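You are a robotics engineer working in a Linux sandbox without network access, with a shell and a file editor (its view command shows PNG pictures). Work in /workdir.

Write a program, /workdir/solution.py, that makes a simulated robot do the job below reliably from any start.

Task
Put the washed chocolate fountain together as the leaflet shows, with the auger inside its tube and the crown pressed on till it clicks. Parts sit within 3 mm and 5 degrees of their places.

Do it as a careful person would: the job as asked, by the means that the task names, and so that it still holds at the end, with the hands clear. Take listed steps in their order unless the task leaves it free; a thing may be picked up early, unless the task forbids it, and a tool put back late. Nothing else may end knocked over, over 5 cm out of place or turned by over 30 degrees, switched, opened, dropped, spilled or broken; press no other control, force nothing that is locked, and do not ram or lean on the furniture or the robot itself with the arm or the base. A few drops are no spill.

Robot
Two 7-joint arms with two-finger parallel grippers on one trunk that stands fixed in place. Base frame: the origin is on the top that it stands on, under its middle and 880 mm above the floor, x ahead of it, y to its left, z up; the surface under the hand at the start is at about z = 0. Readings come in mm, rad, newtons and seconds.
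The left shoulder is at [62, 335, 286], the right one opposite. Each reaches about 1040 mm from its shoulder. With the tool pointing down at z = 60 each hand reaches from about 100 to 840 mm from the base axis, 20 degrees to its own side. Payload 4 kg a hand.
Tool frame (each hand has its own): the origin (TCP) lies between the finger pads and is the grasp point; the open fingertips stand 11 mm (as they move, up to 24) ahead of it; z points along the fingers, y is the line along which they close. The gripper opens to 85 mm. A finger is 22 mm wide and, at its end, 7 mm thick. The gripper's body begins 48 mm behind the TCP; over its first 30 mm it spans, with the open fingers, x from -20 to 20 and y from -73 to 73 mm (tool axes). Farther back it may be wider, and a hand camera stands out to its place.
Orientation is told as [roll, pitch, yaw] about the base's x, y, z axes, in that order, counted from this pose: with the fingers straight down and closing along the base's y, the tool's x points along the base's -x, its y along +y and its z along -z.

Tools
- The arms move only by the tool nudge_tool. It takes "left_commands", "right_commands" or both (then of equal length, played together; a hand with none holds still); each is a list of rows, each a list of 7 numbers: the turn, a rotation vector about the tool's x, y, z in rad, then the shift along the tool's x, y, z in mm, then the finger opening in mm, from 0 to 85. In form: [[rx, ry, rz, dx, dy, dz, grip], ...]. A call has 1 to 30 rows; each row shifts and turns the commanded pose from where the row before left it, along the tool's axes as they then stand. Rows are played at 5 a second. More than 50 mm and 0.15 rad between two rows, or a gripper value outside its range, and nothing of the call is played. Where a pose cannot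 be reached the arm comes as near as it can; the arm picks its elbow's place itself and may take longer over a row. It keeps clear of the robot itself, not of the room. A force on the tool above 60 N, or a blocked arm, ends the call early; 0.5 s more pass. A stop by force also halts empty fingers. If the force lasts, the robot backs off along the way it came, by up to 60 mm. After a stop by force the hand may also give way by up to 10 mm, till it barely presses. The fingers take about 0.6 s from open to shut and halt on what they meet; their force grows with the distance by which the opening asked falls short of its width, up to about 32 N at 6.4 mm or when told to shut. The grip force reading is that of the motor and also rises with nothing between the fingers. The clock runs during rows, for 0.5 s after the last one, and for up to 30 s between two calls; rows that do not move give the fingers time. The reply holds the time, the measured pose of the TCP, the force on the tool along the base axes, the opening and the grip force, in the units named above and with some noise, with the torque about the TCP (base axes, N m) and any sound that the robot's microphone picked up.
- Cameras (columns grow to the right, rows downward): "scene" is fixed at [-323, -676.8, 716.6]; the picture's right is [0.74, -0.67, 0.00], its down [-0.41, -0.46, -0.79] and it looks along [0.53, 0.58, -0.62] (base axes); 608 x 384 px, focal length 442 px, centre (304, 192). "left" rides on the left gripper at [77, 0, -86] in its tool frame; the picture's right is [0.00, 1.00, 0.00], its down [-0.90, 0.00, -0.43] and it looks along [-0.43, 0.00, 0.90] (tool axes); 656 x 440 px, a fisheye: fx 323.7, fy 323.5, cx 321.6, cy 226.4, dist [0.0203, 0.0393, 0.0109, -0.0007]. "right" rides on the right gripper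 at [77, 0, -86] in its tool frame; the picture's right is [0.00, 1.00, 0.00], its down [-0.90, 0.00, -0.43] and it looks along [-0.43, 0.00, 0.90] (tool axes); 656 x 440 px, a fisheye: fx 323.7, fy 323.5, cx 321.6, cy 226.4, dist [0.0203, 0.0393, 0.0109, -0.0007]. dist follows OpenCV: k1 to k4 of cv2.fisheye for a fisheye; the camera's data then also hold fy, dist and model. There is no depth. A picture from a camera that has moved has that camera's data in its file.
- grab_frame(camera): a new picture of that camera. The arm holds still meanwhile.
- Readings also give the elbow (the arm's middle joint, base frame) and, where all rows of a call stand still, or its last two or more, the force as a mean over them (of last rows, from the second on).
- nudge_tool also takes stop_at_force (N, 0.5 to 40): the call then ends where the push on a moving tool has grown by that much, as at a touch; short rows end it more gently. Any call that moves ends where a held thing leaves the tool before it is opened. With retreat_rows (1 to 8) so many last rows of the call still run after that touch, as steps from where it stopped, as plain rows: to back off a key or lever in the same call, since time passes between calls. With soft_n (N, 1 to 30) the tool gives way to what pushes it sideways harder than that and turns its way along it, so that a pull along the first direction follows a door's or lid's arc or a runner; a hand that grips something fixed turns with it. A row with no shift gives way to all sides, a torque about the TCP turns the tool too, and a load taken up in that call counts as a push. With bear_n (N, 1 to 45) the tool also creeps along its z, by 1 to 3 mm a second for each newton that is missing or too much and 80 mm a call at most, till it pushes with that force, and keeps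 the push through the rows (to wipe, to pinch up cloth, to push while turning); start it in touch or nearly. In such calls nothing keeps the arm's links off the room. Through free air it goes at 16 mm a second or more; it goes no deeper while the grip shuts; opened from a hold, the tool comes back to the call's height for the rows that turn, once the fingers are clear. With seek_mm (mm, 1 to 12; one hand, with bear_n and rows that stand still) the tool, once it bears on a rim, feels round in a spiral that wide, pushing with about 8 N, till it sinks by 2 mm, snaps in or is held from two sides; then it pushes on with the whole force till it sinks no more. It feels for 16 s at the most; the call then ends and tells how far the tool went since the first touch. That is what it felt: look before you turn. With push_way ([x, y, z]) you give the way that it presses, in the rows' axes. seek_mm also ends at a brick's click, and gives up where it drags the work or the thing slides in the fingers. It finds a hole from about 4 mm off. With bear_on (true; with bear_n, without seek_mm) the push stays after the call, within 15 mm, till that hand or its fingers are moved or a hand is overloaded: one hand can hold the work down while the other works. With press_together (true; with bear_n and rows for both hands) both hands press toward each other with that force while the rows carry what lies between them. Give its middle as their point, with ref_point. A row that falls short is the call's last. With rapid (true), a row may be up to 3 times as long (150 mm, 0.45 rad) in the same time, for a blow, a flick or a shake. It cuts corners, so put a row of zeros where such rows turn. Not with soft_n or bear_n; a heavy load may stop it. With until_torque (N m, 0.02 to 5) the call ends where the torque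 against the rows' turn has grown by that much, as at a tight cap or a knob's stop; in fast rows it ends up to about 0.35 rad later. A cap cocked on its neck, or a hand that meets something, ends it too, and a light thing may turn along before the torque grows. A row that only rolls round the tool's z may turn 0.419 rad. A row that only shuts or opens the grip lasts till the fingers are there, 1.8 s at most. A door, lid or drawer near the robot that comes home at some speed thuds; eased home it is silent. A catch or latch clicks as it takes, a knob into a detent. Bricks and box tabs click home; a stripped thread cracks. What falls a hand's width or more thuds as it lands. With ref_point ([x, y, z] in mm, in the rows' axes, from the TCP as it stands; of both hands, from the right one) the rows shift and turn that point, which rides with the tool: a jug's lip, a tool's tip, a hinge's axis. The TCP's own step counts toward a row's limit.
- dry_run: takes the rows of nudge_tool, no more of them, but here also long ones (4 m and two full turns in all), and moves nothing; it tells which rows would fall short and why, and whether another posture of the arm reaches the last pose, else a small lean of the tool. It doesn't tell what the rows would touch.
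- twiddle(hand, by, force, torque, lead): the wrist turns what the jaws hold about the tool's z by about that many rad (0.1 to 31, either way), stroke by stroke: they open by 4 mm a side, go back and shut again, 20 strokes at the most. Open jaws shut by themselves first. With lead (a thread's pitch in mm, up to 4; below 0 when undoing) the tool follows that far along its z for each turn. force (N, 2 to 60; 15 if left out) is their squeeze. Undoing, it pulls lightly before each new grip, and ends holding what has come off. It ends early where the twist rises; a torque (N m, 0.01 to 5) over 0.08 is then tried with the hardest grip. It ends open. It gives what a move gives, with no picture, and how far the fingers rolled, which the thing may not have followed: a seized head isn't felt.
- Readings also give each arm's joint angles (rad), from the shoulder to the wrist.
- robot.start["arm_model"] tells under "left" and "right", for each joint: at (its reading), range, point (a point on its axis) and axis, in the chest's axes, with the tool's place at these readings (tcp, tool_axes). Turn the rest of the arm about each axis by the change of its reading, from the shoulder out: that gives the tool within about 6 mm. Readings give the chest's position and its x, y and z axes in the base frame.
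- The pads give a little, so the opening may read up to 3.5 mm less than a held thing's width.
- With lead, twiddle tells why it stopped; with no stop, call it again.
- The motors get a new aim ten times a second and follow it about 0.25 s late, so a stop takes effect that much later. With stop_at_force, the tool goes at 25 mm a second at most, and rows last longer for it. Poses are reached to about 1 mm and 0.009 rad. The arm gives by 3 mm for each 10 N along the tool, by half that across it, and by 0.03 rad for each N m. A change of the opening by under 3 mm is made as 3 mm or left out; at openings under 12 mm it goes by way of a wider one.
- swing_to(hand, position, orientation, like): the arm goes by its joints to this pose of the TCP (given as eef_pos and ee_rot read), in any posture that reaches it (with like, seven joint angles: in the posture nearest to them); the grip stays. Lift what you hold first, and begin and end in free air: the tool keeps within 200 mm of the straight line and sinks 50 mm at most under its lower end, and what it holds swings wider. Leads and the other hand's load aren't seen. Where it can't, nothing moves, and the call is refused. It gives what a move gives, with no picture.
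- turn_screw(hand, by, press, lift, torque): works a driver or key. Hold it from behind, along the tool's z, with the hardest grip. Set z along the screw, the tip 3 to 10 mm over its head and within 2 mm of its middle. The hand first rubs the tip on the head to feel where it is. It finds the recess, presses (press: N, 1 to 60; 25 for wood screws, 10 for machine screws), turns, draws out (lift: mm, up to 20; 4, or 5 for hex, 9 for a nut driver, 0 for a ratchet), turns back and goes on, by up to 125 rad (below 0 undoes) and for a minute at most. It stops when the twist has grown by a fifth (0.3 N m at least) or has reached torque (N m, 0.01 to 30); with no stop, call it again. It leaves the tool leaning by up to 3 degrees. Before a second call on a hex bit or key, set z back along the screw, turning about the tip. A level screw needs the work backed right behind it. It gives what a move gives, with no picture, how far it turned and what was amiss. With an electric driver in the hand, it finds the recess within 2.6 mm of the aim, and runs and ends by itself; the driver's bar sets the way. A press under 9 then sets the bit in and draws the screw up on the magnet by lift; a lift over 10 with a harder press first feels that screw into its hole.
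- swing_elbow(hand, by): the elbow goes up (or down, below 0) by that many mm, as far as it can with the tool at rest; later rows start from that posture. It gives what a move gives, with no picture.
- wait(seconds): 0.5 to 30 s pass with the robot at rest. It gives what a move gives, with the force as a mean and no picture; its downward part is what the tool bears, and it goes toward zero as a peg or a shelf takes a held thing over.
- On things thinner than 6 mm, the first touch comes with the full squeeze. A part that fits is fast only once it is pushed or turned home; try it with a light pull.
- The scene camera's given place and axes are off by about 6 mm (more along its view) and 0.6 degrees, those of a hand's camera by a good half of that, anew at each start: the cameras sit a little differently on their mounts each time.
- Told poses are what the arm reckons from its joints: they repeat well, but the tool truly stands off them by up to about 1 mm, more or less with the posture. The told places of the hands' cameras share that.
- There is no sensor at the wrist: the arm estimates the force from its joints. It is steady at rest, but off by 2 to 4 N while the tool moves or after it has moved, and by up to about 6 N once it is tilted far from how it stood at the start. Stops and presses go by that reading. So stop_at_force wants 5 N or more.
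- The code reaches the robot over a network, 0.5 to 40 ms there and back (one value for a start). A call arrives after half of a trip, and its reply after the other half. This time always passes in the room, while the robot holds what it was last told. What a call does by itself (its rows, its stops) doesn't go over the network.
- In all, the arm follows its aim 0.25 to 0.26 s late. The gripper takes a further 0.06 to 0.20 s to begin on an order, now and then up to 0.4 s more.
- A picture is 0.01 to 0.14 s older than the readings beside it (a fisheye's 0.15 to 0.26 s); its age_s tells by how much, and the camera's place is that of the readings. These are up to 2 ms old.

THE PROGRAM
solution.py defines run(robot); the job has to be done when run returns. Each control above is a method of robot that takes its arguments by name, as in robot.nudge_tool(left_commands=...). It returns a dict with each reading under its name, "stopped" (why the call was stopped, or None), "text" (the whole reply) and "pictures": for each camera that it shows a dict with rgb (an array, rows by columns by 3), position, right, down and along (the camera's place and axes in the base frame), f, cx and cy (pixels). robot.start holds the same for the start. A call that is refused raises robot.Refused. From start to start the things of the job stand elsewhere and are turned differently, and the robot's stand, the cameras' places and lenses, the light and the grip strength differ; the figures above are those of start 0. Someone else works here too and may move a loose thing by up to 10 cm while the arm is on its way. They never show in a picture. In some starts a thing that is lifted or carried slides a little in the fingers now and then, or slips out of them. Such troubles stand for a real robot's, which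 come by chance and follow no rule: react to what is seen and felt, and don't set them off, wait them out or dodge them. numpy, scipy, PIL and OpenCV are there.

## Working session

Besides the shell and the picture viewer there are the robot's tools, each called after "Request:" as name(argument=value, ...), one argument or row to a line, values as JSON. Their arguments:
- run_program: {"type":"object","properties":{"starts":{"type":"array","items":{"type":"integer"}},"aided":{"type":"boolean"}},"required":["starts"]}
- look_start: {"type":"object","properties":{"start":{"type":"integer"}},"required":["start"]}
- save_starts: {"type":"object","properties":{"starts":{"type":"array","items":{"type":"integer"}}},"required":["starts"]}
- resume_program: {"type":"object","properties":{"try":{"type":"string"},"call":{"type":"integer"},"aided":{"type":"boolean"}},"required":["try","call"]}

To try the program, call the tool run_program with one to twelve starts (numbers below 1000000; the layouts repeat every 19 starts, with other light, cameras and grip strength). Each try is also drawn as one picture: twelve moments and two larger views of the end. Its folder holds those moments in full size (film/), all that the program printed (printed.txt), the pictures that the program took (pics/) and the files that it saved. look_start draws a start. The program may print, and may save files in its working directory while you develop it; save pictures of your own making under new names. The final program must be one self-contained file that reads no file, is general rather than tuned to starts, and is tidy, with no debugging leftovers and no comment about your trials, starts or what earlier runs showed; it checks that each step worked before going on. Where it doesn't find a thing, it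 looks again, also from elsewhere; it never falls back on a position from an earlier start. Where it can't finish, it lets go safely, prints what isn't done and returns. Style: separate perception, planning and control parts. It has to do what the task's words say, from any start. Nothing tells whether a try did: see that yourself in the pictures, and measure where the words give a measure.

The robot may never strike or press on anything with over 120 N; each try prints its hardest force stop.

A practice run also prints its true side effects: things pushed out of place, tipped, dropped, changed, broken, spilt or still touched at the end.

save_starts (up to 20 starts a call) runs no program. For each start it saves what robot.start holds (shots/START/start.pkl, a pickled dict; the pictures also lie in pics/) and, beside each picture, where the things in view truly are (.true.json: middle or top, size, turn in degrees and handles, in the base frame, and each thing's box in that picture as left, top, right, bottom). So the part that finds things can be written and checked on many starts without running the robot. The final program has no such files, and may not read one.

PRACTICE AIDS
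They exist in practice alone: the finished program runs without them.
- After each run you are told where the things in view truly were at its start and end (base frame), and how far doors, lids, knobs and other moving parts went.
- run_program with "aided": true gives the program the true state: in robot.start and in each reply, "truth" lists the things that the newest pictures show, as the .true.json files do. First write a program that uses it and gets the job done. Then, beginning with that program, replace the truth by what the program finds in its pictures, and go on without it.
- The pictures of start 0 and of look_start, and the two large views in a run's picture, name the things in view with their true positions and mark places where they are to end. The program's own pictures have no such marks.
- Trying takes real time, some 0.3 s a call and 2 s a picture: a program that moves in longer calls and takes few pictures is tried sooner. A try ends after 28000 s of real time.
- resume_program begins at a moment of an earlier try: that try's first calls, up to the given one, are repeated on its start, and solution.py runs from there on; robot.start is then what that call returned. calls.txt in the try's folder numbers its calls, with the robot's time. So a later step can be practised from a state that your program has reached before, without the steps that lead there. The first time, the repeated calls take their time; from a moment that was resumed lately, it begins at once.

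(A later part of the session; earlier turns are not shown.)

```bash
cd /workdir && sed -n 480,1000p solution.py
```

```text
COUNTER = np.array([[100.0, -675.0], [505.0, 675.0]])
FLAT = np.pi / 2                                 # the tilt of a part that lies on its side
SURE, CLEAR, LIKELY = 0.5, 0.4, 0.33             # shares of a part's edges that have to be found


class Overhead:
    """A shot redrawn as if its camera looked straight down, with its edges sorted by direction."""

    SCALE, DIRECTIONS = 0.62, 8                  # pixels to a mm on the counter
    FULL = 127                                   # the value of the clearest edge

    def __init__(self, shot):
        self.eye = shot.eye
        self.half = int(1.35 * self.eye[2] * self.SCALE)
        span = np.arange(-self.half, self.half + 1) / self.SCALE
        x, y = np.meshgrid(self.eye[0] + span, self.eye[1] + span, indexing="ij")
        pixels = shot.project(np.stack([x, y, np.zeros_like(x)], axis=-1).astype(np.float32))
        smooth = cv2.GaussianBlur(shot.rgb, (0, 0), 0.3 * shot.picture["f"] / (self.eye[2] * self.SCALE))
        rgb, faint = (cv2.remap(image, pixels, None, cv2.INTER_LINEAR) for image in (smooth, shot.faint))
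        self.free = shot.free[shot.index(pixels)]
        g_x, g_y = (cv2.Scharr(rgb, -1, *order, scale=1 / 32) for order in ((0, 1), (1, 0)))
        xx, xy, yy = ((a * b).mean(axis=2) for a, b in ((g_x, g_x), (g_x, g_y), (g_y, g_y)))
        layers = []
        for c, s, _ in heading(np.arange(self.DIRECTIONS) * np.pi / self.DIRECTIONS).tolist():
            across = c * c * xx + 2 * c * s * xy + s * s * yy
            step = np.rint([c, s]).astype(int)
            ridge = (across >= np.roll(across, step, (0, 1))) & (across >= np.roll(across, -step, (0, 1)))
            aligned = 1 / (1 + ((xx + yy - across) / (0.16 * across + 1e-6)) ** 2)
            strength = ridge * self.free * aligned * across / (across + 3 * faint ** 2 + 0.03)
            wide = cv2.GaussianBlur(cv2.dilate(strength, np.ones((3, 3))), (0, 0), 0.8)
            layers.append(np.rint((wide - cv2.blur(wide, (21, 21))) * self.free * self.FULL).astype(np.int8))
        self.edges = np.pad(layers, ((0, 0), (1, 1), (1, 1)))

    def pixels(self, points):
        return (points[..., :2] - self.eye[:2]) * self.SCALE * self.eye[2] / (self.eye[2] - points[..., 2:])

    def shows(self, point):
        pixel = self.pixels(point)
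        return bool(np.abs(pixel).max() < self.half and self.free[tuple((pixel + self.half).astype(int))])

    def evidence(self, body, offsets):
        """How well the outline lies on edges, on all four sides, shifted by each pair of the offsets."""
        points, tangents = body.shape.sketch(body.local(self.eye))
        frame = basis(body.axis)
        points = body.foot + points @ frame.T
        pixels, (foot, top) = self.pixels(points), self.pixels(np.array([body.foot, body.top]))
        normals = (self.pixels(points + 0.1 * tangents @ frame.T) - pixels)[:, ::-1] * [1, -1]
        normals[np.sum(normals * (pixels - (foot + top) / 2), axis=1) < 0] *= -1
        angles = np.arctan2(normals[:, 1], normals[:, 0])
        sides = np.rint((angles - np.arctan2(*(top - foot)[::-1])) * 2 / np.pi) % 4 == np.arange(4)[:, None]
        layers = np.rint(angles / np.pi * self.DIRECTIONS).astype(np.int32) % self.DIRECTIONS
        zoom = self.SCALE * self.eye[2] / np.maximum(self.eye[2] - points[:, 2], 30)
        size = self.edges.shape[1]
        x, y = (np.clip(pixels[:, k, None] + zoom[:, None] * offsets + self.half + 1.5, 0, size - 1)
                .astype(np.int32) for k in (0, 1))
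        met = self.edges.take(((layers[:, None] * size + x) * size)[:, :, None] + y[:, None, :])
        by_side = (sides / (sides.sum(axis=1, keepdims=True) + 1)).astype(np.float32) @ met.reshape(len(x), -1)
        return np.sqrt(np.maximum(by_side, 0)).mean(axis=0).reshape(met.shape[1:]) ** 2 / self.FULL


def rested(shape, tilt, azimuth, support):
    """The shape with this tilt, its middle over the origin and its lowest point on the support."""
    axis = heading(azimuth) * np.sin(tilt) + UP * np.cos(tilt)
    lowest = np.min(shape.corners[:, 1] * np.cos(tilt) - shape.corners[:, 0] * np.sin(tilt))
    return Body(shape, (support - lowest) * UP - axis * [1, 1, 0] * shape.height / 2, axis)


def attitudes(shape, fallen):
    """The ways in which a part may rest, in groups: upright; lying or tipped; after a fall, on other things."""
    def rings(tilts, support, count):
        return [rested(shape, tilt, 2 * np.pi * k / count, support) for tilt in tilts
                for k in range(1 if not tilt else count // 2 if shape.ends_alike and tilt == FLAT else count)]

    groups = [[rested(shape, 0.0, 0.0, support) for support in SUPPORTS]]
    if shape.long:
        groups += [rings([FLAT], 0.0, 64), rings([1.3], 4.0, 64)]
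    else:
        groups += [rings([0.16, 0.33], 0.0, 8), *[rings([FLAT], 0.0, 24)] * (shape is COLLAR)]
    tilts = (FLAT, 1.35, 1.1, 0.8) if shape.long else (0, 0.2, 0.4, 0.6, 0.85, 1.15, FLAT)
    return groups + [rings(tilts, height, 48 if shape.long else 12) for height in HEAPS if fallen]


def guesses(poses, overheads, area, count):
    """Where in the area bodies in these attitudes match the pictures best."""
    cell, step = 81.0, 2.25
    offsets = np.arange(-cell / 2, cell / 2, step)
    found = []
    for x, y in itertools.product(*(np.arange(low + cell / 2, high + cell / 2, cell) for low, high in area.T)):
        corners = np.array([x, y, 20.0]) + heading(np.arange(4) * np.pi / 2 + np.pi / 4) * cell / 2
        views = [view for view in overheads if any(map(view.shows, corners))]
        if not views:
            continue
        bodies = [pose.shifted([x, y, 0]) for pose in poses]
        scores = np.array([sum(view.evidence(body, offsets) for view in views) for body in bodies])
        best = scores.max(axis=0) / (len(views) + 1)
        for i, j in np.argwhere(best == cv2.dilate(best, np.ones((11, 11)))):
            body = bodies[scores[:, i, j].argmax()]
            found.append(replace(body, foot=body.foot + [offsets[i], offsets[j], 0], score=best[i, j]))
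    chosen = []
    for body in sorted(found, key=lambda b: -b.score):
        if len(chosen) < count and all(norm(body.middle - other.middle) > 15 for other in chosen):
            chosen.append(body)
    return chosen


def levelled(body):
    """The body set exactly upright or flat on a support if it nearly is so; else None."""
    for tilt, support in itertools.product((0.0, FLAT), SUPPORTS):
        pose = rested(body.shape, tilt, np.arctan2(body.axis[1], body.axis[0]), support)
        if abs(body.tilt - tilt) < 0.09 and abs(body.middle[2] - pose.middle[2]) <= 4:
            return pose.shifted(body.middle * [1, 1, 0])
    return None


def resting_prior(body):
    """A prior for a body that rests flat: free to shift and turn on its support, and no more."""
    if body.tilt < 0.01:
        return near(body, 10, 0.3, 0.003)
    return near(body, 10, 0.3, np.array([0.2, 0.2, 0.003]))


def borne(body, others, gap=3):
    """Whether the counter, a board or another part could hold a body at its pose."""
    height = body.middle[2] - rested(body.shape, body.tilt, 0.0, 0.0).middle[2]
    balanced = not body.shape.long or min(body.tilt, abs(body.tilt - FLAT)) < 0.12
    return height > -4 and (balanced and height < 12 or clearance(others, load_balls(body)) < gap)


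def side_view(body, shot, heights):
    """The colours across a long part's side at these heights, against the counter's; and which of them show."""
    across, out = unit(np.cross(body.axis, shot.eye - body.middle)), np.linspace(-0.8, 0.8, 11)[:, None]
    arc = body.shape.radius * (out * across + np.sqrt(1 - out ** 2) * np.cross(across, body.axis))
    pixels = shot.project(body.at(heights[:, None, None]) + arc)
    colours = cv2.remap(shot.rgb, pixels.astype(np.float32), None, cv2.INTER_LINEAR)
    return (colours + 8) / (shot.ground + 8), shot.free[shot.index(pixels)].all(axis=1)


def on_streak(body, shots):
    """A lying tube is faint on steel but for its streak of shine: slide it onto that, and let it count."""
    if body.shape is not TUBE or body.tilt < 1:
        return body
    slides, clearness = np.arange(-24, 25), []
    inward = np.arange(-32, 40) + 0.5
    for shot, (end, way) in itertools.product(shots, ((0, 1), (TUBE.height, -1))):
        colours, seen = side_view(body, shot, end + way * inward)
        grey = np.log(colours.mean(axis=2))
        bends = grey[:, :-4] - 2 * grey[:, 2:-2] + grey[:, 4:]
        streak = np.median(bends[-20:], axis=0)
        present = np.clip(bends @ streak / (streak @ streak + 0.003), 0, 1)
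        onset = np.convolve(present, np.repeat([1, -1], 8) / 8, "valid") * (np.convolve(~seen, [1] * 16, "valid") == 0)
        if seen.mean() > 0.5:
            clearness.append(onset[:len(slides)][::way])
    clearness = np.sum(clearness, axis=0) / max(len(clearness), 2)
    if clearness.max() < 0.35:
        return body
    return replace(body.shifted(slides[clearness.argmax()] * body.axis), score=body.score + 0.18 * clearness.max())


def refine(body, shots, others=(), blurs=COARSE):
    """The pose of a loose part that the shots show, from a pose near it."""
    free, = fit([body], [near(body, 10, 4, 0.15)], shots, blurs, others)
    options = [replace(free, score=(free.score - 0.04) * (1 if borne(free, others) else 0.7))]
    for level in filter(None, (levelled(body), levelled(free))):
        options += fit([level], [resting_prior(level)], shots, blurs, others)
    return on_streak(max(options, key=lambda b: b.score), shots)


def polished(body, shots, others):
    """The best pose near that of a lying part, whose shine and shadow make edges beside its own."""
    across = unit(np.cross(UP, body.axis))
    steps = [(a * across, b * across) for a, b in itertools.product((-5, 0, 5), repeat=2)]
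    steps += [(a * body.axis, a * body.axis) for a in (-20, -10, 10, 20)]
    for _ in range(3):
        starts = [Body(body.shape, body.foot + a, unit(body.top + b - body.foot - a)) for a, b in steps]
        found = [fit([start], [near(start, 10, 0.3, np.array([0.2, 0.2, 0.003]))], shots, FINE[2:], others)[0]
                 for start in starts]
        best = appraised(on_streak(max(found, key=lambda b: b.score), shots), shots, others)
        if best.score < body.score + 0.01:
            break
        body = best
    return body


def ramp(value, poor, good):
    return np.clip((value - poor) / (good - poor), 0, 1)


def flat_likeness(body, shots, others):
    """How much (0 to 1) a flat part looks as it should: a good share of it has to show, and the collar is black."""
    r, z = (body.shape.corners + body.shape.sides / 2).T[..., None, None]
    surface = (r * heading(np.arange(12) * np.pi / 6) + z * UP).reshape(-1, 3)
    best_share, greys = 0.0, []
    for shot in shots:
        points = body.foot + surface @ basis(body.axis).T
        if shot.shows(points).any():
            points = points[~body.shape.hides(surface, body.local(shot.eye))]
            seen = shot.sees(points, others)
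            best_share = max(best_share, seen.sum() / (len(seen) + 1))
            greys += list(shot.rgb[shot.index(shot.project(points[seen]))].max(axis=1) / shot.ground.mean())
    black = ramp(np.percentile(greys, 20), 0.85, 0.65) if greys and body.shape is COLLAR else 1.0
    return float(black * ramp(best_share, 0.25, 0.55))


def long_likeness(body, shots, others):
    """How much (0 to 1) a long part's surface looks as it should.

    Neither has much colour.  The tube has an even streak of shine along its side; the auger is light and ribbed.
    """
    heights = np.arange(4, body.shape.height - 3, 1.5)
    axis, grades = body.at(heights[:, None]), []
    for shot in shots:
        colours, seen = side_view(body, shot, heights)
        for other in others:
            seen &= other.distance(axis + unit(shot.eye - axis) * np.arange(0, 150, 6)[:, None, None]).min(axis=0) > 2
        steepness = abs(unit(shot.eye - body.middle) @ body.axis)
        if seen.mean() < 0.7:
            continue
        strip = colours[seen]
        grey, side_on = strip.mean(axis=2), steepness < 0.6
        tint = np.percentile(norm(np.log(strip / grey[..., None])), 85)
        light = np.percentile(grey[:, 3:8].max(axis=1), 15)
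        profile = np.median(grey, axis=0)
        varying = (grey - profile) / grey.mean()
        shine = ramp(np.abs(np.diff(profile)).sum() / profile.mean(), 0.1, 0.3)
        ribs = 2 * np.abs(np.exp(2j * np.pi * heights[seen] / AUGER_PITCH) @ varying).mean() / len(grey)
        even = ramp(np.abs(varying).mean(), 0.22, 0.12)
        if body.shape is TUBE:
            grade = even * shine * ramp(light, 0.55, 0.85) if side_on else 1.0
        else:
            grade = ramp(light, 0.7, 1.0) * (ramp(ribs, 0.015, 0.04) if side_on else even)
        grades.append(grade * ramp(tint, 0.34, 0.22))
    return float(np.mean(grades)) if grades else 0.5


def appraised(body, shots, others):
    """The body, its score lowered if it does not look like the part."""
    likeness = long_likeness if body.shape.long else flat_likeness
    return replace(body, score=body.score * (0.4 + 0.6 * likeness(body, shots, others)))


def clashes(body, other):
    """Whether two parts could not both be where they seem to be."""
    offset = body.middle - other.middle
    if max(body.tilt, other.tilt) < 0.7:
        if abs(offset[2]) > 12 and not body.shape.long and not other.shape.long:
            return other.distance(body.middle) < -3
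        reach = body.shape.radius + 13 if other.shape is BOWL else max(body.shape.radius, other.shape.radius)
        return norm(offset[:2]) < reach
    axis = body.at(np.linspace(0, body.shape.height, 12)[:, None])
    if other.shape.long:
        return rod_distance(axis, other.foot, other.top).min() < other.shape.radius + 4
    return other.distance(axis).min() < 4


def find(shape, shots, overheads, others, area=COUNTER, hint=None, fallen=False):
    """Poses of a loose part that the shots speak for, best first."""
    if not shots:
        return []
    found = [appraised(refine(hint, shots, others), shots, others)] if hint else []
    for poses in attitudes(shape, fallen):
        if any(body.score > SURE for body in found):
            break
        rough = [body for body in guesses(poses, overheads, area, 14)
                 if borne(body, others, 12) and not any(clashes(body, other) for other in others)]
        rough.sort(key=lambda b: -appraised(b, shots, others).score)
        found += [appraised(refine(body, shots, others), shots, others) for body in rough[:3]]
    found.sort(key=lambda b: -b.score)
    found[:2] = [polished(b, shots, others) if shape.long and b.tilt > 1 and borne(b, others) else b
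                 for b in found[:2]]
    kept = []
    for body in sorted(found, key=lambda b: -b.score):
        again = any(norm((body.middle - other.middle)[:2]) < 12 for other in kept)
        if not again and not any(clashes(body, other) for other in [*others, *kept]):
            kept.append(body)
    return kept


def around(point, reach):
    return np.array([point[:2] - reach, point[:2] + reach])


def find_beaker(shots, overheads, others):
    """The beaker, if it stands at the back of the counter, as a list of obstacles."""
    rough = guesses([Body(BEAKER, np.zeros(3))], overheads, COUNTER + [[250, 0], [0, 0]], 4)
    found = [fit([body], [resting_prior(body)], shots)[0] for body in rough
             if not any(clashes(body, other) for other in others)]
    return [body for body in sorted(found, key=lambda b: -b.score)[:1] if body.score > 0.19]


def held_prior(body, tcp, tool):
    """A prior for a part between the pads: they centre and square it, but it may slide and swing."""
    grip = (tcp + 15 * tool[:, 2] - body.foot) @ body.axis

    def prior(b):
        shift, swing = (b.at(grip) - body.at(grip)) @ tool, (b.axis - body.axis) @ tool
        return np.r_[shift / [1.5, 1.0, 1.5], swing / [0.04, 0.01, 0.04]]
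    return prior


def swung(body, shot, amounts):
    """A held part, swung between the pads till its far side has moved by about these amounts."""
    axis = body.at(np.linspace(0, body.shape.height, 40)[:, None])
    x, _, z = ((axis - shot.tcp) @ shot.axes).T
    off_pads = np.maximum(np.maximum(np.abs(x) - 11, z - fingertip(body.shape.width)), 0)
    pivot = axis[off_pads == off_pads.min()].mean(axis=0)
    swings = turn(np.outer(amounts, shot.axes[:, 1]) / max(0.7 * body.shape.height, 2 * body.shape.radius))
    return [body.moved(swing, pivot - swing @ pivot) for swing in swings]


def find_held(body, shot):
    """The pose of a part in the hand that took the shot: as it was, or slid and swung between the pads."""
    def fitted(starts):
        fits = [fit([start], [held_prior(start, shot.tcp, shot.axes)], [shot])[0] for start in starts]
        return sorted(fits, key=lambda b: -b.score)

    across = 3.5 * unit(np.cross(shot.axes[:, 1], UP))
    shifts = [across, -across, *(-slide * UP for slide in body.shape.slides)]
    best, centre = fitted([body])[0], body
    for margin in (0.045, 0.02, 0.02):
        rival = fitted([*map(centre.shifted, shifts), *swung(centre, shot, (-7, 7))])[0]
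        if rival.score < best.score + margin:
            break
        best = centre = rival
    if best.score > LIKELY - 0.05:
        return best
    starts = [start.shifted(-slide * UP) for start in swung(body, shot, range(-110, 111, 10)) for slide in (0, 7)]
    rival = fitted(fitted(starts)[:3])[0]
    return rival if rival.score > LIKELY else best


def find_on_site(shape, site, shots):
    """The pose of a part on the fountain's axis: on its seat, or caught somewhere above it."""
    if not shots:
        return Body(shape, site.foot)
    starts = [Body(shape, site.at(height)) for height in np.arange(site.foot[2], site.entry + 3, 6)]
    found = []
    for start in starts:
        found += fit([start], [near(start, 2, 2.5, 0.04)], shots, COARSE, site.stack)
        if found[0].score > SURE - 0.05 and site.holds(found[0]):
            break
    return max(found, key=lambda b: b.score + 0.08 * (b is found[0]))


def still_there(body, shot, others):
    """Whether this shot alone shows the body at its pose."""
    seen = on_streak(fit([body], [near(body, 1, 1, 0.02)], [shot], FINE, others)[0], [shot])
    return seen.score > max(0.2, 0.55 * body.score) and norm(seen.middle - body.middle) < 8


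def right_way_up(body, before):
    """A fallen tube looks alike from both ends, but its top points away from where it stood.

    `before` is the tube as it was last known, or something that marks that place.
    """
    away = before.axis if before.tilt > 1 else body.middle - before.foot
    wrong = body.shape is TUBE and body.tilt > 1 and body.axis[:2] @ away[:2] < 0
    return body.flipped() if wrong else body

# ======================================================================================
# Planning: arms, clearances and ways
# ======================================================================================

class Chain:
    """The kinematics of one arm, for batches of postures."""

    def __init__(self, model, chest, chest_axes):
        self.at = np.array(model["at"])
        self.limits = np.array(model["range"])
        self.points = chest + np.array(model["point"]) @ chest_axes
        self.axes = unit(np.array(model["axis"]) @ chest_axes)
        self.tcp = chest + np.array(model["tcp"]) @ chest_axes
        self.tool = Rotation.from_matrix((np.array(model["tool_axes"]) @ chest_axes).T).as_matrix()
        self.cross = transposed(np.cross(self.axes[:, None], np.eye(3)))
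        tcp, self.upright_tool, points, axes = self.forward(np.zeros(7))
        self.signs = np.sign(axes[:, 1] + axes[:, 2])
        self.shoulder = points[1]
        self.upper, self.fore, self.hand = np.diff([*points[[1, 3, 5], 2], tcp[2]])

    def forward(self, q):
        """TCP, tool axes, and a point and the axis of each joint."""
        rotation = np.broadcast_to(np.eye(3), q.shape[:-1] + (3, 3))
        shift = np.zeros(q.shape[:-1] + (3,))
        points, axes = [], []
        for i in range(7):
            points.append(rotation @ self.points[i] + shift)
            axes.append(rotation @ self.axes[i])
            a, k = (q[..., i] - self.at[i])[..., None, None], self.cross[i]
            rotation = rotation @ (np.eye(3) + np.sin(a) * k + (1 - np.cos(a)) * (k @ k))
            shift = points[-1] - rotation @ self.points[i]
        return rotation @ self.tcp + shift, rotation @ self.tool, np.stack(points, -2), np.stack(axes, -2)

    def follow(self, q, tcp, tool, rounds=2):
        """Go toward a pose by least joint motion, as the arm does.  Gives the posture and the miss."""
        for _ in range(rounds):
            now, now_tool, points, axes = self.forward(q)
            twist = np.cross(transposed(now_tool), transposed(tool)).sum(axis=-2) / 2
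            miss = np.concatenate([(tcp - now) / 1000, twist], axis=-1)
            columns = np.concatenate([np.cross(axes, now[..., None, :] - points) / 1000, axes], axis=-1)
            pull = np.linalg.solve(transposed(columns) @ columns + 2e-5 * np.eye(6), miss[..., None])
            q = q + np.clip((columns @ pull)[..., 0], -0.4, 0.4)
        return q, 1000 * norm(miss[..., :3]) + 300 * norm(miss[..., 3:])

    def postures(self, tcp, tool):
        """Postures for each pose, over elbow swivels and both wrist bends: (pose index, q)."""
        grid = itertools.product(range(len(tcp)), np.radians([0, -22, 22, -45, 45]), (1, -1))
        grid = np.array(list(grid)).reshape(-1, 3)
        index, swivel, bend = grid[:, 0].astype(int), grid[:, 1:2], grid[:, 2]
        reach = tcp[index] - self.hand * tool[index, :, 2] - self.shoulder
        length = norm(reach)[:, None]
        usable = (length[:, 0] > 245) & (length[:, 0] < self.upper + self.fore - 15)
        index, swivel, bend, reach, length = (a[usable] for a in (index, swivel, bend, reach, length))
        if not len(index):
            return index, np.zeros((0, 7))
        way = reach / length
        across = unit(np.cross(UP, way))
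        along = (self.upper ** 2 - self.fore ** 2 + length ** 2) / (2 * length)
        out = np.cross(way, across) * np.cos(swivel) + across * np.sin(swivel)
        upper = unit(way * along + out * np.sqrt(self.upper ** 2 - along ** 2))
        fore = unit(reach - self.upper * upper)
        hinge = unit(np.cross(upper, fore))
        upper_frame, fore_frame = (np.stack([np.cross(hinge, z), hinge, z], axis=-1) for z in (upper, fore))
        ahead, behind = (self._zyz(upper_frame, np.full(len(index), s)) for s in (1, -1))
        wound = [np.abs(a[:, [0, 2]]).max(axis=1, keepdims=True) for a in (ahead, behind)]
        wrist = self._zyz(transposed(fore_frame) @ tool[index] @ self.upright_tool.T, bend)
        q = np.column_stack([np.where(wound[0] <= wound[1], ahead, behind), angle_between(upper, fore), wrist])
        q, miss = self.follow(q * self.signs, tcp[index], tool[index], 4)
        good = (miss < 1) & (self.strain(q) < np.inf)
        return index[good], q[good]

    @staticmethod
    def _zyz(m, sign):
        return np.column_stack([np.arctan2(sign * m[:, 1, 2], sign * m[:, 0, 2]),
                                sign * np.arccos(np.clip(m[:, 2, 2], -1, 1)),
                                np.arctan2(sign * m[:, 2, 1], -sign * m[:, 2, 0])])

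    def strain(self, q):
        """How awkward a posture is: near a joint's end or a straight wrist.  Infinite if too near."""
        room = np.minimum(q - self.limits[:, 0], self.limits[:, 1] - q)
        room = room - [0.35, 0.3, 0.35, 0.04, 0.35, 0.15, 0.35]
        cost = np.sum(np.maximum(1 - room / [0.6, 0.4, 0.6, 0.2, 0.6, 0.3, 0.6], 0) ** 2, axis=-1)
        cost = cost + 1.5 * np.maximum(1 - np.abs(q[..., 5]) / 0.5, 0) ** 2
        return np.where((room > 0).all(axis=-1), cost, np.inf)


FINGERS = 12


def hand_balls(opening):
    """Balls (x, y, z, radius) in the tool frame that cover a hand, its FINGERS first."""
    half, tip = opening / 2, float(fingertip(opening))
    pads = [(x, half + 4, tip - back, 4.5) for x in (-6.5, 6.5) for back in (4.5, 14)]
    links = [(0, half + 9, tip - 30, 11), (0, half + 14, tip - 50, 16), (0, half / 2 + 36, -58, 16),
             (0, 14, -70, 22), (12, 8, -57, 9), (-43, 8, -91, 14), (50, 24, -162, 28)]
    middle = [(0, 0, -108, 42), (-38, 0, -108, 22), (80, 0, -96, 21), (52, 0, -112, 14), (0, 0, -155, 46),
              (0, 0, -205, 46), (0, 0, -255, 46)]
    paired = [(x, s * y, z, r) for x, y, z, r in pads + links for s in (1, -1)]
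    return np.array(paired + middle)


def load_balls(body):
    """Balls that cover a body, in the frame that its pose is given in."""
    radius, height = body.shape.radius, body.shape.height
    if body.shape.long:
        centres = [body.at(h) for h in np.linspace(radius, height - radius, 7)]
        return np.column_stack([centres, np.full(7, radius)])
    ring = heading(np.arange(12) * np.pi / 6) * (radius - height / 2) @ basis(body.axis).T + body.middle
    return np.column_stack([np.vstack([ring, body.middle]), np.full(13, height / 2)])


def placed_balls(balls, tcp, tool):
    centres = tcp[..., None, :] + balls[:, :3] @ transposed(tool)
    return np.concatenate([centres, np.broadcast_to(balls[:, 3:], centres.shape[:-1] + (1,))], axis=-1)


def arm_balls(points):
    """Balls that cover an arm from its wrist to its shoulder, for its joints' points."""
    shoulder, elbow, wrist = (points[..., i, None, :] for i in (1, 3, 5))
    centres = np.concatenate([wrist + (elbow - wrist) * np.linspace(0, 1, 5)[:, None],
                              elbow + (shoulder - elbow) * np.linspace(0.2, 0.8, 4)[:, None]], axis=-2)
    radii = np.array([52, 46, 46, 50, 62, 55, 55, 55, 55.0])[:, None]
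    return np.concatenate([centres, np.broadcast_to(radii, centres.shape[:-1] + (1,))], axis=-1)


def rod_distance(points, a, b):
    a, way = np.asarray(a, float), np.asarray(b, float) - a
    share = np.clip(np.sum((points - a) * way, axis=-1) / np.sum(way * way, axis=-1), 0, 1)
    return norm(points - a - share[..., None] * way)


def box_distance(points, low, high):
    return norm(points - np.clip(points, low, high))


def way_through(nodes, clear):
    """A short way from the first node to the second, by links that pass the test `clear`; or None."""
    lengths = norm(nodes[:, None] - nodes)
    costs = 0.3 + lengths + 0.6 * lengths ** 2
    for _ in range(120):
        following = dijkstra(costs, indices=1, return_predecessors=True)[1]
        if following[0] < 0:
            break
        path = [0]
        while path[-1] != 1:
            path.append(following[path[-1]])
        path = np.array(path)
        blocked = np.flatnonzero(~clear(nodes[path[:-1]], nodes[path[1:]]))
        if not len(blocked):
            way = [0]
            while way[-1] < len(path) - 1:
                ahead = clear(nodes[path[way[-1:]]], nodes[path[way[-1] + 1:]])
                way.append(way[-1] + 1 + max(np.flatnonzero(ahead), default=0))
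            return list(nodes[path[way[1:]]])
        for a, b in zip(path[blocked], path[blocked + 1]):
            alike = np.outer(lengths[a] < 0.3 * lengths[a, b], lengths[b] < 0.3 * lengths[a, b])
            costs += 2.0 * (alike | alike.T)
            costs[a, b] = costs[b, a] = np.inf
    return None


@dataclass
class Room:
```

```bash
cd /workdir && sed -n 1000,1440p solution.py
```

```text
class Room:
    """What one arm has to keep clear of: furniture, the robot itself and the parts."""

    # Boxes, by two corners, as near as they may be: the wall shelf, and tall things at the back and far right.
    SHELF = np.array([[345, -np.inf, 510], [np.inf, np.inf, np.inf]])
    TALL = np.array([[[515, -np.inf, 0], [np.inf, -300, 280]], [[375, -np.inf, 0], [np.inf, -790, 310]]])
    LEAFLET_FOOT, LEAFLET_SLOPE = 425.0, 0.57      # the leaflet leans back from here, at the nearest
    LEVERS = np.array([550, 550, 450, 450, 300, 300, 100])  # about how far the hand moves for a rad of each joint
    CROWDED_FROM = 340.0                             # crockery may stand on the counter behind this
    ABOVE_FLAT, ABOVE_LOW, ABOVE_ALL = 32.0, 90.0, 155.0    # over boards; low parts; anything loose

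    chain: Chain
    bodies: list
    other_arm: np.ndarray                            # balls that cover it
    floor: float                                     # how high the hand keeps on its ways

    @property
    def travel_height(self):
        return self.floor + 18

    def lift_height(self, point):
        """How high a hand at this point has to rise before it may travel."""
        below = [body for body in self.bodies if norm((body.middle - point)[:2]) < 75]
        return max([self.floor, *(body.top[2] for body in below)]) + 18

    def without(self, *shapes):
        return replace(self, bodies=[body for body in self.bodies if body.shape not in shapes])

    def down_to(self, q, balls):
        """The room, its floor lowered if need be to let the hand be in these postures."""
        z, radii = np.moveaxis(placed_balls(balls, *self.chain.forward(q)[:2])[..., 2:], -1, 0)
        return replace(self, floor=min(self.floor, (z - radii).min() - 16))

    def headroom(self, q, balls):
        """The least distance from the wall shelf of the arm and of these balls on its tool."""
        tcp, tool, points, _ = self.chain.forward(q)
        every = np.concatenate([placed_balls(balls, tcp, tool), arm_balls(points)], axis=-2)
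        return (box_distance(every[..., :3], *self.SHELF) - every[..., 3]).min(axis=-1)

    def gap(self, q, balls, floor=None):
        """The least clearance of the arm and of these balls on its tool."""
        tcp, tool, points, _ = self.chain.forward(q)
        on_tool = placed_balls(balls, tcp, tool)
        every = np.concatenate([on_tool, arm_balls(points)], axis=-2)
        centres, (x, _, z, radii) = every[..., :3], np.moveaxis(every, -1, 0)
        fixed = [z - (self.floor if floor is None else floor),
                 *(box_distance(centres, *box) for box in (self.SHELF, *self.TALL)),
                 (self.LEAFLET_FOOT + self.LEAFLET_SLOPE * z - x) / np.hypot(1, self.LEAFLET_SLOPE),
                 rod_distance(centres, (0, 0, 0), (0, 0, 100)) - 85,
                 rod_distance(centres, (0, 0, 100), (-200, 0, 1000)) - 40,
                 *(body.distance(centres) for body in self.bodies)]
        gaps = [(np.minimum.reduce(fixed) - radii).min(axis=-1)]
        shoulder = self.chain.shoulder
        for a, b in ((shoulder * [1, 1, 0], shoulder), (shoulder * [1, -1, 0], shoulder * [1, -1, 1]),
                     (shoulder, points[..., 3, None, :])):
            gaps.append((rod_distance(on_tool[..., :3], a, b) - 55 - on_tool[..., 3]).min(axis=-1))
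        for *centre, radius in self.other_arm:
            gaps.append((norm(centres - centre) - radii).min(axis=-1) - radius - 15)
        return np.minimum.reduce(gaps)

    def crowding(self, q, balls):
        """How far the hand reaches, low down, into the crowded back of the counter."""
        x, _, z, radii = np.moveaxis(placed_balls(balls, *self.chain.forward(q)[:2]), -1, 0)
        return np.maximum(np.minimum(x + radii - self.CROWDED_FROM, self.ABOVE_ALL + radii - z), 0).max(axis=-1)

    def passable(self, start, goal, balls, haste=10.0):
        """A test for the postures on a way: well clear of all, but for a stretch from an end that is not.

        There the clearance has to grow by `haste` mm for each rad that the joints move.
        """
        ends = np.array([start, goal])
        gaps, crowdings = self.gap(ends, balls) - 3, self.crowding(ends, balls) + 8

        def test(q):
            gained = haste * np.maximum(norm(q[..., None, :] - ends) - 0.3, 0)
            least = np.minimum((gaps + gained).min(axis=-1), 15)
            most = np.maximum((crowdings - 2 * gained).max(axis=-1), 8)
            return (self.gap(q, balls) > least) & (self.crowding(q, balls) < most)
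        return test

    def waypoints(self, start, goal, balls, spacing):
        """Free postures, no nearer to each other than the spacing, that a way might lead through."""
        random = np.random.default_rng(0)
        places = random.uniform([140, -620, self.floor + 40], [330, 620, 400], (160, 3))
        tools = tool_axes(heading(random.uniform(0, 2 * np.pi, 160)), UP, random.uniform(0, 0.9, 160))
        between = start + (goal - start) * np.clip(random.uniform(-0.2, 1.2, (1500, 1)), 0, 1)
        between += random.normal(0, 1, (1500, 7)) * random.choice([1, 2.5, 4.5], (1500, 1)) * (0.1 + spacing / 6)
        q = np.vstack([self.chain.postures(places, tools)[1], between[self.chain.strain(between) < np.inf]])
        q = q[(self.gap(q, balls) > 24) & (self.crowding(q, balls) < 1) & (self.chain.forward(q)[1][:, 2, 2] < -0.1)]
        q = q[np.argsort((norm(q - start) + norm(q - goal)) * random.uniform(1, 1.5, len(q)))]
        return q[~np.tril(norm(q[:, None] - q) < spacing, -1).any(axis=1)][:350]

    def route(self, start, goal, balls):
        """Postures that lead by straight joint moves from start to goal, or None."""
        def clear(passable, a, b):
            shares = np.linspace(0, 1, 3 + int((np.abs(b - a) @ self.LEVERS).max() / 55))[1:-1, None, None]
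            return passable(a + (b - a) * shares).all(axis=0)

        for spacing, haste in ((0.25, 40.0), (0.45, 20.0), (0.7, 10.0)):
            test = partial(clear, self.passable(start, goal, balls, haste))
            if test(start[None], goal[None])[0]:
                return [goal]
            way = way_through(np.vstack([start, goal, self.waypoints(start, goal, balls, spacing)]), test)
            if way:
                return way
        return None

    def glide(self, start, goal, balls):
        """The tool poses of a joint move, if the arm can follow them safely by itself; else None."""
        count = 1 + int(max(norm(goal - start), np.abs(goal - start).sum() / 2) / 0.11)
        poses = list(zip(*self.chain.forward(np.linspace(start, goal, count + 1)[1:])[:2]))
        path = [start]
        for pose in poses:
            path.append(self.chain.follow(path[-1], *pose, rounds=3)[0])
        path = np.array(path)
        steady = np.abs(path[-1] - goal).max() < 0.45 and np.abs(np.diff(path, axis=0)).max() < 0.2
        safe = (self.chain.strain(path[1:]) < 2.5).all() and self.passable(start, goal, balls)(path).all()
        return poses if steady and safe else None


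def steps_between(a, b, length=25.0, angle=0.13):
    """Poses from a to b (each a batch of TCPs and tool axes), straight and evenly turning."""
    twist = turn_vector(transposed(a[1]) @ b[1])
    count = max(1, int(np.ceil(max(norm(b[0] - a[0]).max() / length, norm(twist).max() / angle))))
    return [(a[0] + (b[0] - a[0]) * k / count, a[1] @ turn(twist * k / count)) for k in range(1, count + 1)]


def rehearse(chain, q, poses):
    """Play straight moves through the poses from postures q.  Gives each leg's postures, and a cost."""
    now, legs, worst, travel = chain.forward(q)[:2], [], np.zeros(len(q)), np.zeros(len(q))
    for pose in poses:
        leg = []
        for step in steps_between(now, pose, 30.0, 0.2):
            before = q
            q, miss = chain.follow(q, *step)
            travel += norm(q - before)
            lost = (miss > 12) | (np.abs(q - before).max(axis=1) > 0.55)
            worst = np.where(lost, np.inf, np.maximum(worst, chain.strain(q)))
            leg.append(q)
        legs.append(np.array(leg))
        now = pose
    return legs, worst + 0.15 * travel



CAMERA_PLACE = np.array([77.0, 0.0, -86.0])      # in the tool frame
CAMERA_PITCH = 0.444                             # the camera looks this far toward the fingers


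def plan_view(room, start, balls, target, distance, azimuth=None, slant=0.1):
    """Postures, best first, whose camera sees the target from this distance.

    The line of sight is about `slant` off the vertical; `azimuth` is where the camera's side of
    the hand should point.
    """
    grid = np.array(list(itertools.product(np.radians(np.arange(-180, 180, 15)), np.radians([0, 20, 40, 60]),
                                           (-0.25, -0.05, 0.15))))
    toward, lean, in_picture = grid.T
    tool = tool_axes(heading(toward), UP, lean)
    sight = CAMERA_PITCH + in_picture
    ray = np.column_stack([-np.sin(sight), np.zeros(len(grid)), np.cos(sight)])
    tcp = target - apply(tool, CAMERA_PLACE + distance * ray)
    cost = 3 * np.abs(np.abs(lean - sight) - slant) + np.abs(in_picture + 0.1)
    if azimuth is not None:
        cost += 2 * angle_between(heading(toward), heading(azimuth))
    index, q = room.chain.postures(tcp, tool)
    q = q[np.argsort(cost[index] + room.chain.strain(q) + 0.4 * norm(q - start))][:400]
    return q[(room.gap(q, balls) > 15) & (room.crowding(q, balls) < 1)]


def plan_parking(room, start, balls):
    """Postures, best first, at the arm's own end of the counter, out of the other arm's way."""
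    side = np.sign(room.chain.shoulder[1])
    toward = np.radians(np.arange(-180, 180, 30))
    tcp = np.tile([215.0, 610.0 * side, 290.0], (len(toward), 1))
    _, q = room.chain.postures(tcp, tool_axes(heading(toward), UP, np.zeros(len(toward))))
    q = q[np.argsort(2 * room.chain.strain(q) + 0.4 * norm(q - start))]
    return q[room.gap(q, balls) > 15]


LEANS = (0.0, 0.2, 0.4, 0.6, 0.85, 1.05, 1.3, 1.55)
AZIMUTHS = np.radians(np.arange(0, 360, 15))
SPARE_OPENING = 15.0                             # the open fingers stand this much wider than a part


def raised(tcp, tool, balls, height):
    """The pose lifted, if need be, till all these balls are above the height."""
    z, radii = np.moveaxis(placed_balls(balls, tcp, tool)[..., 2:], -1, 0)
    return tcp + UP * np.maximum(height - (z - radii).min(axis=-1), 0)[..., None], tool


def clearance(bodies, balls):
    """The least distance of these placed balls from the bodies."""
    gaps = [(body.distance(balls[..., :3]) - balls[..., 3]).min(axis=-1) for body in bodies]
    return np.minimum.reduce([np.full(balls.shape[:-2], np.inf), *gaps])


@dataclass
class Grasp:
    """A way to take a part: the side from which the hand leans in, how far, and how deep the pads reach.

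    With a lean below zero the hand is rolled over, so that its camera is nearer the part's foot.
    """
    body: Body
    toward: np.ndarray
    lean: float
    depth: float
    lying: bool                                      # whether the part lies now, or is to be laid down
    from_foot: bool = False                          # whether lean and depth count from the other end
    run_up: float = 75.0                             # between the hand's first and last look at the part

    def pose(self, back=0.0):
        """The tool's pose at the grip, or drawn back from it along the fingers."""
        end = self.body.flipped() if self.from_foot else self.body
        axis, lean = end.axis, abs(self.lean)
        toward = unit(self.toward - axis * (self.toward @ axis)[..., None])
        tool = tool_axes(toward, axis, np.full(toward.shape[:-1], lean))
        c, s = np.cos(lean), max(np.sin(lean), 1e-6)
        rise = 0.35 * self.depth
        inside = (min(22 * c, rise * c / s) - min(30 * s, rise * s / c)) / 2
        if self.lying:
            inside = max(inside, 22 * c - 8)         # the pads end 8 mm under a lying part's axis
        lowest_corner = end.top - self.depth * axis - inside * toward
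        tcp = lowest_corner - tool @ [-11.0, 0.0, fingertip(self.body.shape.width) + back]
        return tcp, tool * [-1, -1, 1] if self.lean < 0 else tool

    @property
    def stand_offs(self):
        """How far back the hand takes its first and its last look at the part."""
        last = 22 + min(self.depth / np.cos(self.lean), 38)
        return last + self.run_up, last


@dataclass
class Site:
    """Where a part's foot is to be, the height where it first meets something, and what it goes on."""
    foot: np.ndarray
    entry: float
    stack: list
    dislike: float = 0.0
    lying: bool = False

    def standing(self, held):
        """What is to stand upright here: a held part, or a flat thing that covers it as it lies."""
        if not self.lying:
            return held
        up = unit(held.axis * held.axis[2] - UP)
        return Body(LYING, held.middle - held.shape.radius * up, up)

    def at(self, height):
        return self.foot + UP * (np.asarray(height, float)[..., None] - self.foot[2])

    def above(self, room):
        return self.at(max(self.entry + 18, room.travel_height))

    def holds(self, body):
        """Whether a part at this pose is home."""
        offset = body.foot - self.foot
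        return body.tilt < 0.08 and norm(offset[:2]) < 5 and abs(offset[2]) < body.shape.slack + 0.3


def carrying_pose(held, foot, like):
    """The pose, near the axes `like`, that stands a held part upright with its foot here."""
    tool = shortest_turn(like @ held.axis, UP) @ like
    return foot - tool @ held.foot, tool


def lowest_reach(held, site):
    """How low a held part's foot can go before the hand itself would meet the stack."""
    heights = np.linspace(site.entry, site.foot[2], 60)
    balls = placed_balls(hand_balls(held.shape.width)[FINGERS:], *carrying_pose(held, site.at(heights), TOOL_DOWN))
    return heights[max(np.cumprod(clearance(site.stack, balls) > 6).sum() - 1, 0)]


def path_cost(room, legs, balls):
    """What it costs to take a hand low along these postures: infinite if it could meet something."""
    q = np.concatenate(legs)
    gap = room.gap(q, balls[FINGERS:], Room.ABOVE_FLAT).min(axis=0)
    fingers = placed_balls(balls[:FINGERS], *room.chain.forward(q)[:2])
    gap = np.minimum(gap, clearance(room.bodies, fingers).min(axis=0))
    on_counter = (fingers[..., 2] - fingers[..., 3]).min(axis=(0, 2)) < 3
    cost = 0.004 * np.maximum(28 - gap, 0) ** 2 + 0.015 * room.crowding(q, balls).max(axis=0)
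    return np.where((gap < 3) | on_counter, np.inf, cost)


def carrying_cost(a, b):
    """What it costs to carry a part from one posture to another: a short way is a safe one."""
    wrist_bent_over = a[..., 5] * b[..., 5] < 0
    return 0.0012 * norm((a - b) * Room.LEVERS) + 1.6 * wrist_bent_over


def plan_placing(room, start, held, site, aside=np.zeros(3)):
    """Postures, best first, from which a held part can be put on the site; and their costs.

    They stand off from over the site by `aside`, in the tool's axes.
    """
    axis, held = held.axis, site.standing(held)
    empty = hand_balls(held.shape.width + SPARE_OPENING)
    tcp, tool = carrying_pose(held, site.above(room), turn(UP * AZIMUTHS[:, None]) @ TOOL_DOWN)
    index, q = room.chain.postures(tcp + tool @ aside, tool)
    laden = np.vstack([hand_balls(held.shape.width), load_balls(held)])
    usable = room.gap(q, laden) > 10
    index, q = index[usable], q[usable]
    if not len(q):
        return q, np.zeros(0)
    tcp, tool = tcp[index], tool[index]
    drop = lowest_reach(held, site) - site.foot[2]
    down = tcp - site.above(room) + site.foot + drop * UP, tool
    clear = max(site.above(room)[2], site.foot[2] + held.shape.height + 25)
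    legs, cost = rehearse(room.chain, q, [(tcp, tool), down, raised(*down, empty, clear)])
    cost += path_cost(room.without(*(body.shape for body in site.stack)), legs, empty)
    cost += 0.03 * drop + (0 if start is None else carrying_cost(start, q))
    if site.lying:                                   # it is best stood up again by an arm that its top points to
        far_shoulder = np.abs(room.chain.shoulder) * [1, -np.sign(site.foot[1]), 0]
        cost += 1.2 * angle_between(tool @ axis, unit(far_shoulder - site.foot))
    order = np.argsort(cost)[:np.isfinite(cost).sum()]
    return q[order], cost[order]


def grasps(body, lying, failed_leans):
    """The grasps to consider, each from all sides at once, as (dislike, grasp); the most liked first."""
    shape, options = body.shape, []
    ends = [(body, False)]
    if body.tilt > 1:
        ends.append((body.flipped(), False) if shape is COLLAR else (body, True))
    leans = (*LEANS, *-np.array(LEANS[3:])) if lying else LEANS
    depths = (*shape.depths, 20, 50, 85) if lying and shape.long else shape.depths
    sides = turn(body.axis * AZIMUTHS[:, None]) @ unit(np.cross(body.axis, np.cross(body.axis, UP + [1e-3, 0, 0])))
    for lean, depth, (end, from_foot) in itertools.product(leans, depths, ends):
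        dislike = 2.5 * abs(abs(lean) - (1.05 if lying else shape.lean)) + 0.5 * (lean < 0)
        dislike += 0.3 * depths.index(depth) + 0.7 * failed_leans.count(lean)
        if lean not in shape.blind_leans:
            options.append((dislike, Grasp(end, sides, lean, depth, lying, from_foot)))
    return sorted(options, key=lambda option: option[0])


def way_out(body, others):
    """The shift that frees a part, just lifted, from whatever hangs over it; straight up, if it is stacked."""
    if any(max(body.tilt, other.tilt) < 0.7 and norm((body.middle - other.middle)[:2]) < 20 for other in others):
        return 12 * UP
    shifts = np.vstack([np.zeros(3), *(r * heading(AZIMUTHS) for r in (12, 24, 40))]) + 12 * UP
    path = np.concatenate([shifts[:, None] / 2, shifts[:, None] + np.arange(0, 120, 8)[:, None] * UP], axis=1)
    gaps = clearance(others, placed_balls(load_balls(body), path, np.eye(3)))
    return shifts[np.argmax(np.minimum(gaps, 5).mean(axis=1) + np.minimum(gaps.min(axis=1), 4) - 0.06 * norm(shifts))]


def plan_taking(room, start, grasp):
    """From where a grasp can be made: its sides, postures to begin with, postures after the lift, costs."""
    body = grasp.body
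    empty = hand_balls(body.shape.width + SPARE_OPENING)
    tcp, tool = grasp.pose()
    on_hand = placed_balls(empty, tcp, tool)
    sides = np.flatnonzero((tool[:, 2, 2] < -0.42) & (clearance([body], on_hand) > 0.5)
                           & (clearance(room.bodies, on_hand) > 2) & (on_hand[..., 2].min(axis=1) > 6))
    first_look = grasp.pose(grasp.stand_offs[0])[0]
    index, q = room.chain.postures(*raised(first_look[sides], tool[sides], empty, room.travel_height))
    usable = room.gap(q, empty) > 10
    sides, q = sides[index[usable]], q[usable]
    if not len(q):
        return sides, q, q, np.zeros(0)
    grip = tcp[sides], tool[sides]
    freed = grip[0] + way_out(body, room.bodies), grip[1]
    lifted = raised(*freed, load_balls(body.in_tool(tcp[0], tool[0])), room.lift_height(body.middle))
    legs, cost = rehearse(room.chain, q, [(first_look[sides], grip[1]), grip, freed, lifted])
    cost += path_cost(room, legs, empty) + 0.15 * norm(q - start)
    return tuple(values[np.isfinite(cost)] for values in (sides, q, legs[-1][-1], cost))


def plan_pick(room, start, body, sites, failed_leans=()):
    """Ways to take a loose part and put it on one of the sites: (cost, posture, grasp, site), best first."""
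    room, ways = room.without(body.shape), []

    def promising(cost):
        return not ways or cost < min(way[0] for way in ways)

    for dislike, grasp in grasps(body, body.tilt > 1 or sites[0].lying, failed_leans):
        if not promising(dislike + 1):
            break
        sides, postures, lifted, costs = plan_taking(room, start, grasp)
        if not len(sides):                           # under the shelf the hand has to keep low
            dislike, grasp = dislike + 2, replace(grasp, run_up=25.0)
            sides, postures, lifted, costs = plan_taking(replace(room, floor=Room.ABOVE_FLAT + 10), start, grasp)
        held = grasp.body.in_tool(*(values[0] for values in grasp.pose()))
        for site in sites if len(sides) else ():
            if (site.lying or not grasp.from_foot) and promising(dislike + costs.min() + site.dislike + 0.3):
                placings, placing_costs = plan_placing(room, None, held, site)
                if len(placings):
                    onward = (placing_costs + carrying_cost(lifted[:, None], placings)).min(axis=1)
                    ways += [(cost, q, replace(grasp, toward=grasp.toward[side]), site) for cost, q, side
                             in zip(dislike + site.dislike + costs + onward, postures, sides)]
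    return sorted(ways, key=lambda way: way[0])


def side_steps(shot, held, above, guide):
    """Steps aside from over the site, in the tool's axes, to see the guide past a load; with costs, best first."""
    tcp, tool = carrying_pose(held, above, TOOL_DOWN)
    steps = np.vstack([np.zeros(3), *(r * heading(AZIMUTHS[::2]) for r in (50, 70, 95, 130, 180, 240))])
    rim = (guide.middle if guide.shape is BASE else guide.top) + heading(AZIMUTHS) * (guide.shape.radius + 7)
    points = ((rim - steps[:, None] - tcp) @ tool).reshape(-1, 3)
    eye = (shot.eye - shot.tcp) @ shot.axes
    seen = shot.shows(shot.tcp + points @ shot.axes.T) & ~held.shape.hides(held.local(points), held.local(eye))
    costs = 0.015 * norm(steps) - 10 * seen.reshape(len(steps), -1).mean(axis=1)
    return [(costs[i] - costs.min(), steps[i] @ tool) for i in np.argsort(costs)]


def plan_approach(room, start, shot, held, site, guide):
    """Postures, best first, beside the site, that show the guide and from which a part can be fitted."""
    here, ways = room.chain.forward(start)[0], []
    for dislike, aside in side_steps(shot, held, site.above(room), guide)[:40]:
        if ways and dislike > 0.8:
            break
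        postures, costs = plan_placing(room, start, held, site, aside)
        ways += zip(dislike + costs + 0.004 * norm(room.chain.forward(postures)[0] - here), postures)
    return [q for _, q in sorted(ways, key=lambda way: way[0])]


def free_spots(shots, bodies, radius, near_to):
    """Bare places on the counter that these shots show, where a part could be stood; best first."""
    spots = np.array([(x, y, 0.0) for x in range(170, 341, 15) for y in range(-480, 481, 15)])
    patch = np.vstack([r * heading(AZIMUTHS) for r in np.linspace(4, radius + 13, 8)])
    unevenness = np.full(len(spots), np.inf)
    for shot in shots:
        where = shot.index(shot.project(spots[:, None] + patch))
        grey = cv2.GaussianBlur(shot.rgb.mean(axis=2), (0, 0), 1.2)[where] / shot.ground.mean()
        shown = shot.free[where].all(axis=1) & (np.abs(np.log(grey.mean(axis=1))) < 0.5)
        unevenness[shown] = np.minimum(unevenness, np.ptp(grey, axis=1) / grey.mean(axis=1))[shown]
    room = np.minimum.reduce([body.distance(spots + z * UP) for body in bodies for z in (10, 80)])
    bare = (unevenness < 0.3 + 0.003 * radius) & (room > radius + 30)
    cost = 8 * unevenness - 0.02 * np.minimum(room, radius + 95)
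    cost += 0.003 * norm(spots - near_to) + 0.01 * np.abs(spots[:, 0] - 290)
    chosen = []
    for spot in spots[bare][np.argsort(cost[bare])]:
        if all(norm(spot - other) > 50 for other in chosen):
            chosen.append(spot)
    return chosen


class Scene:
    """What is known of the counter: the fountain so far, the loose parts and what else stands near."""

    def __init__(self):
```

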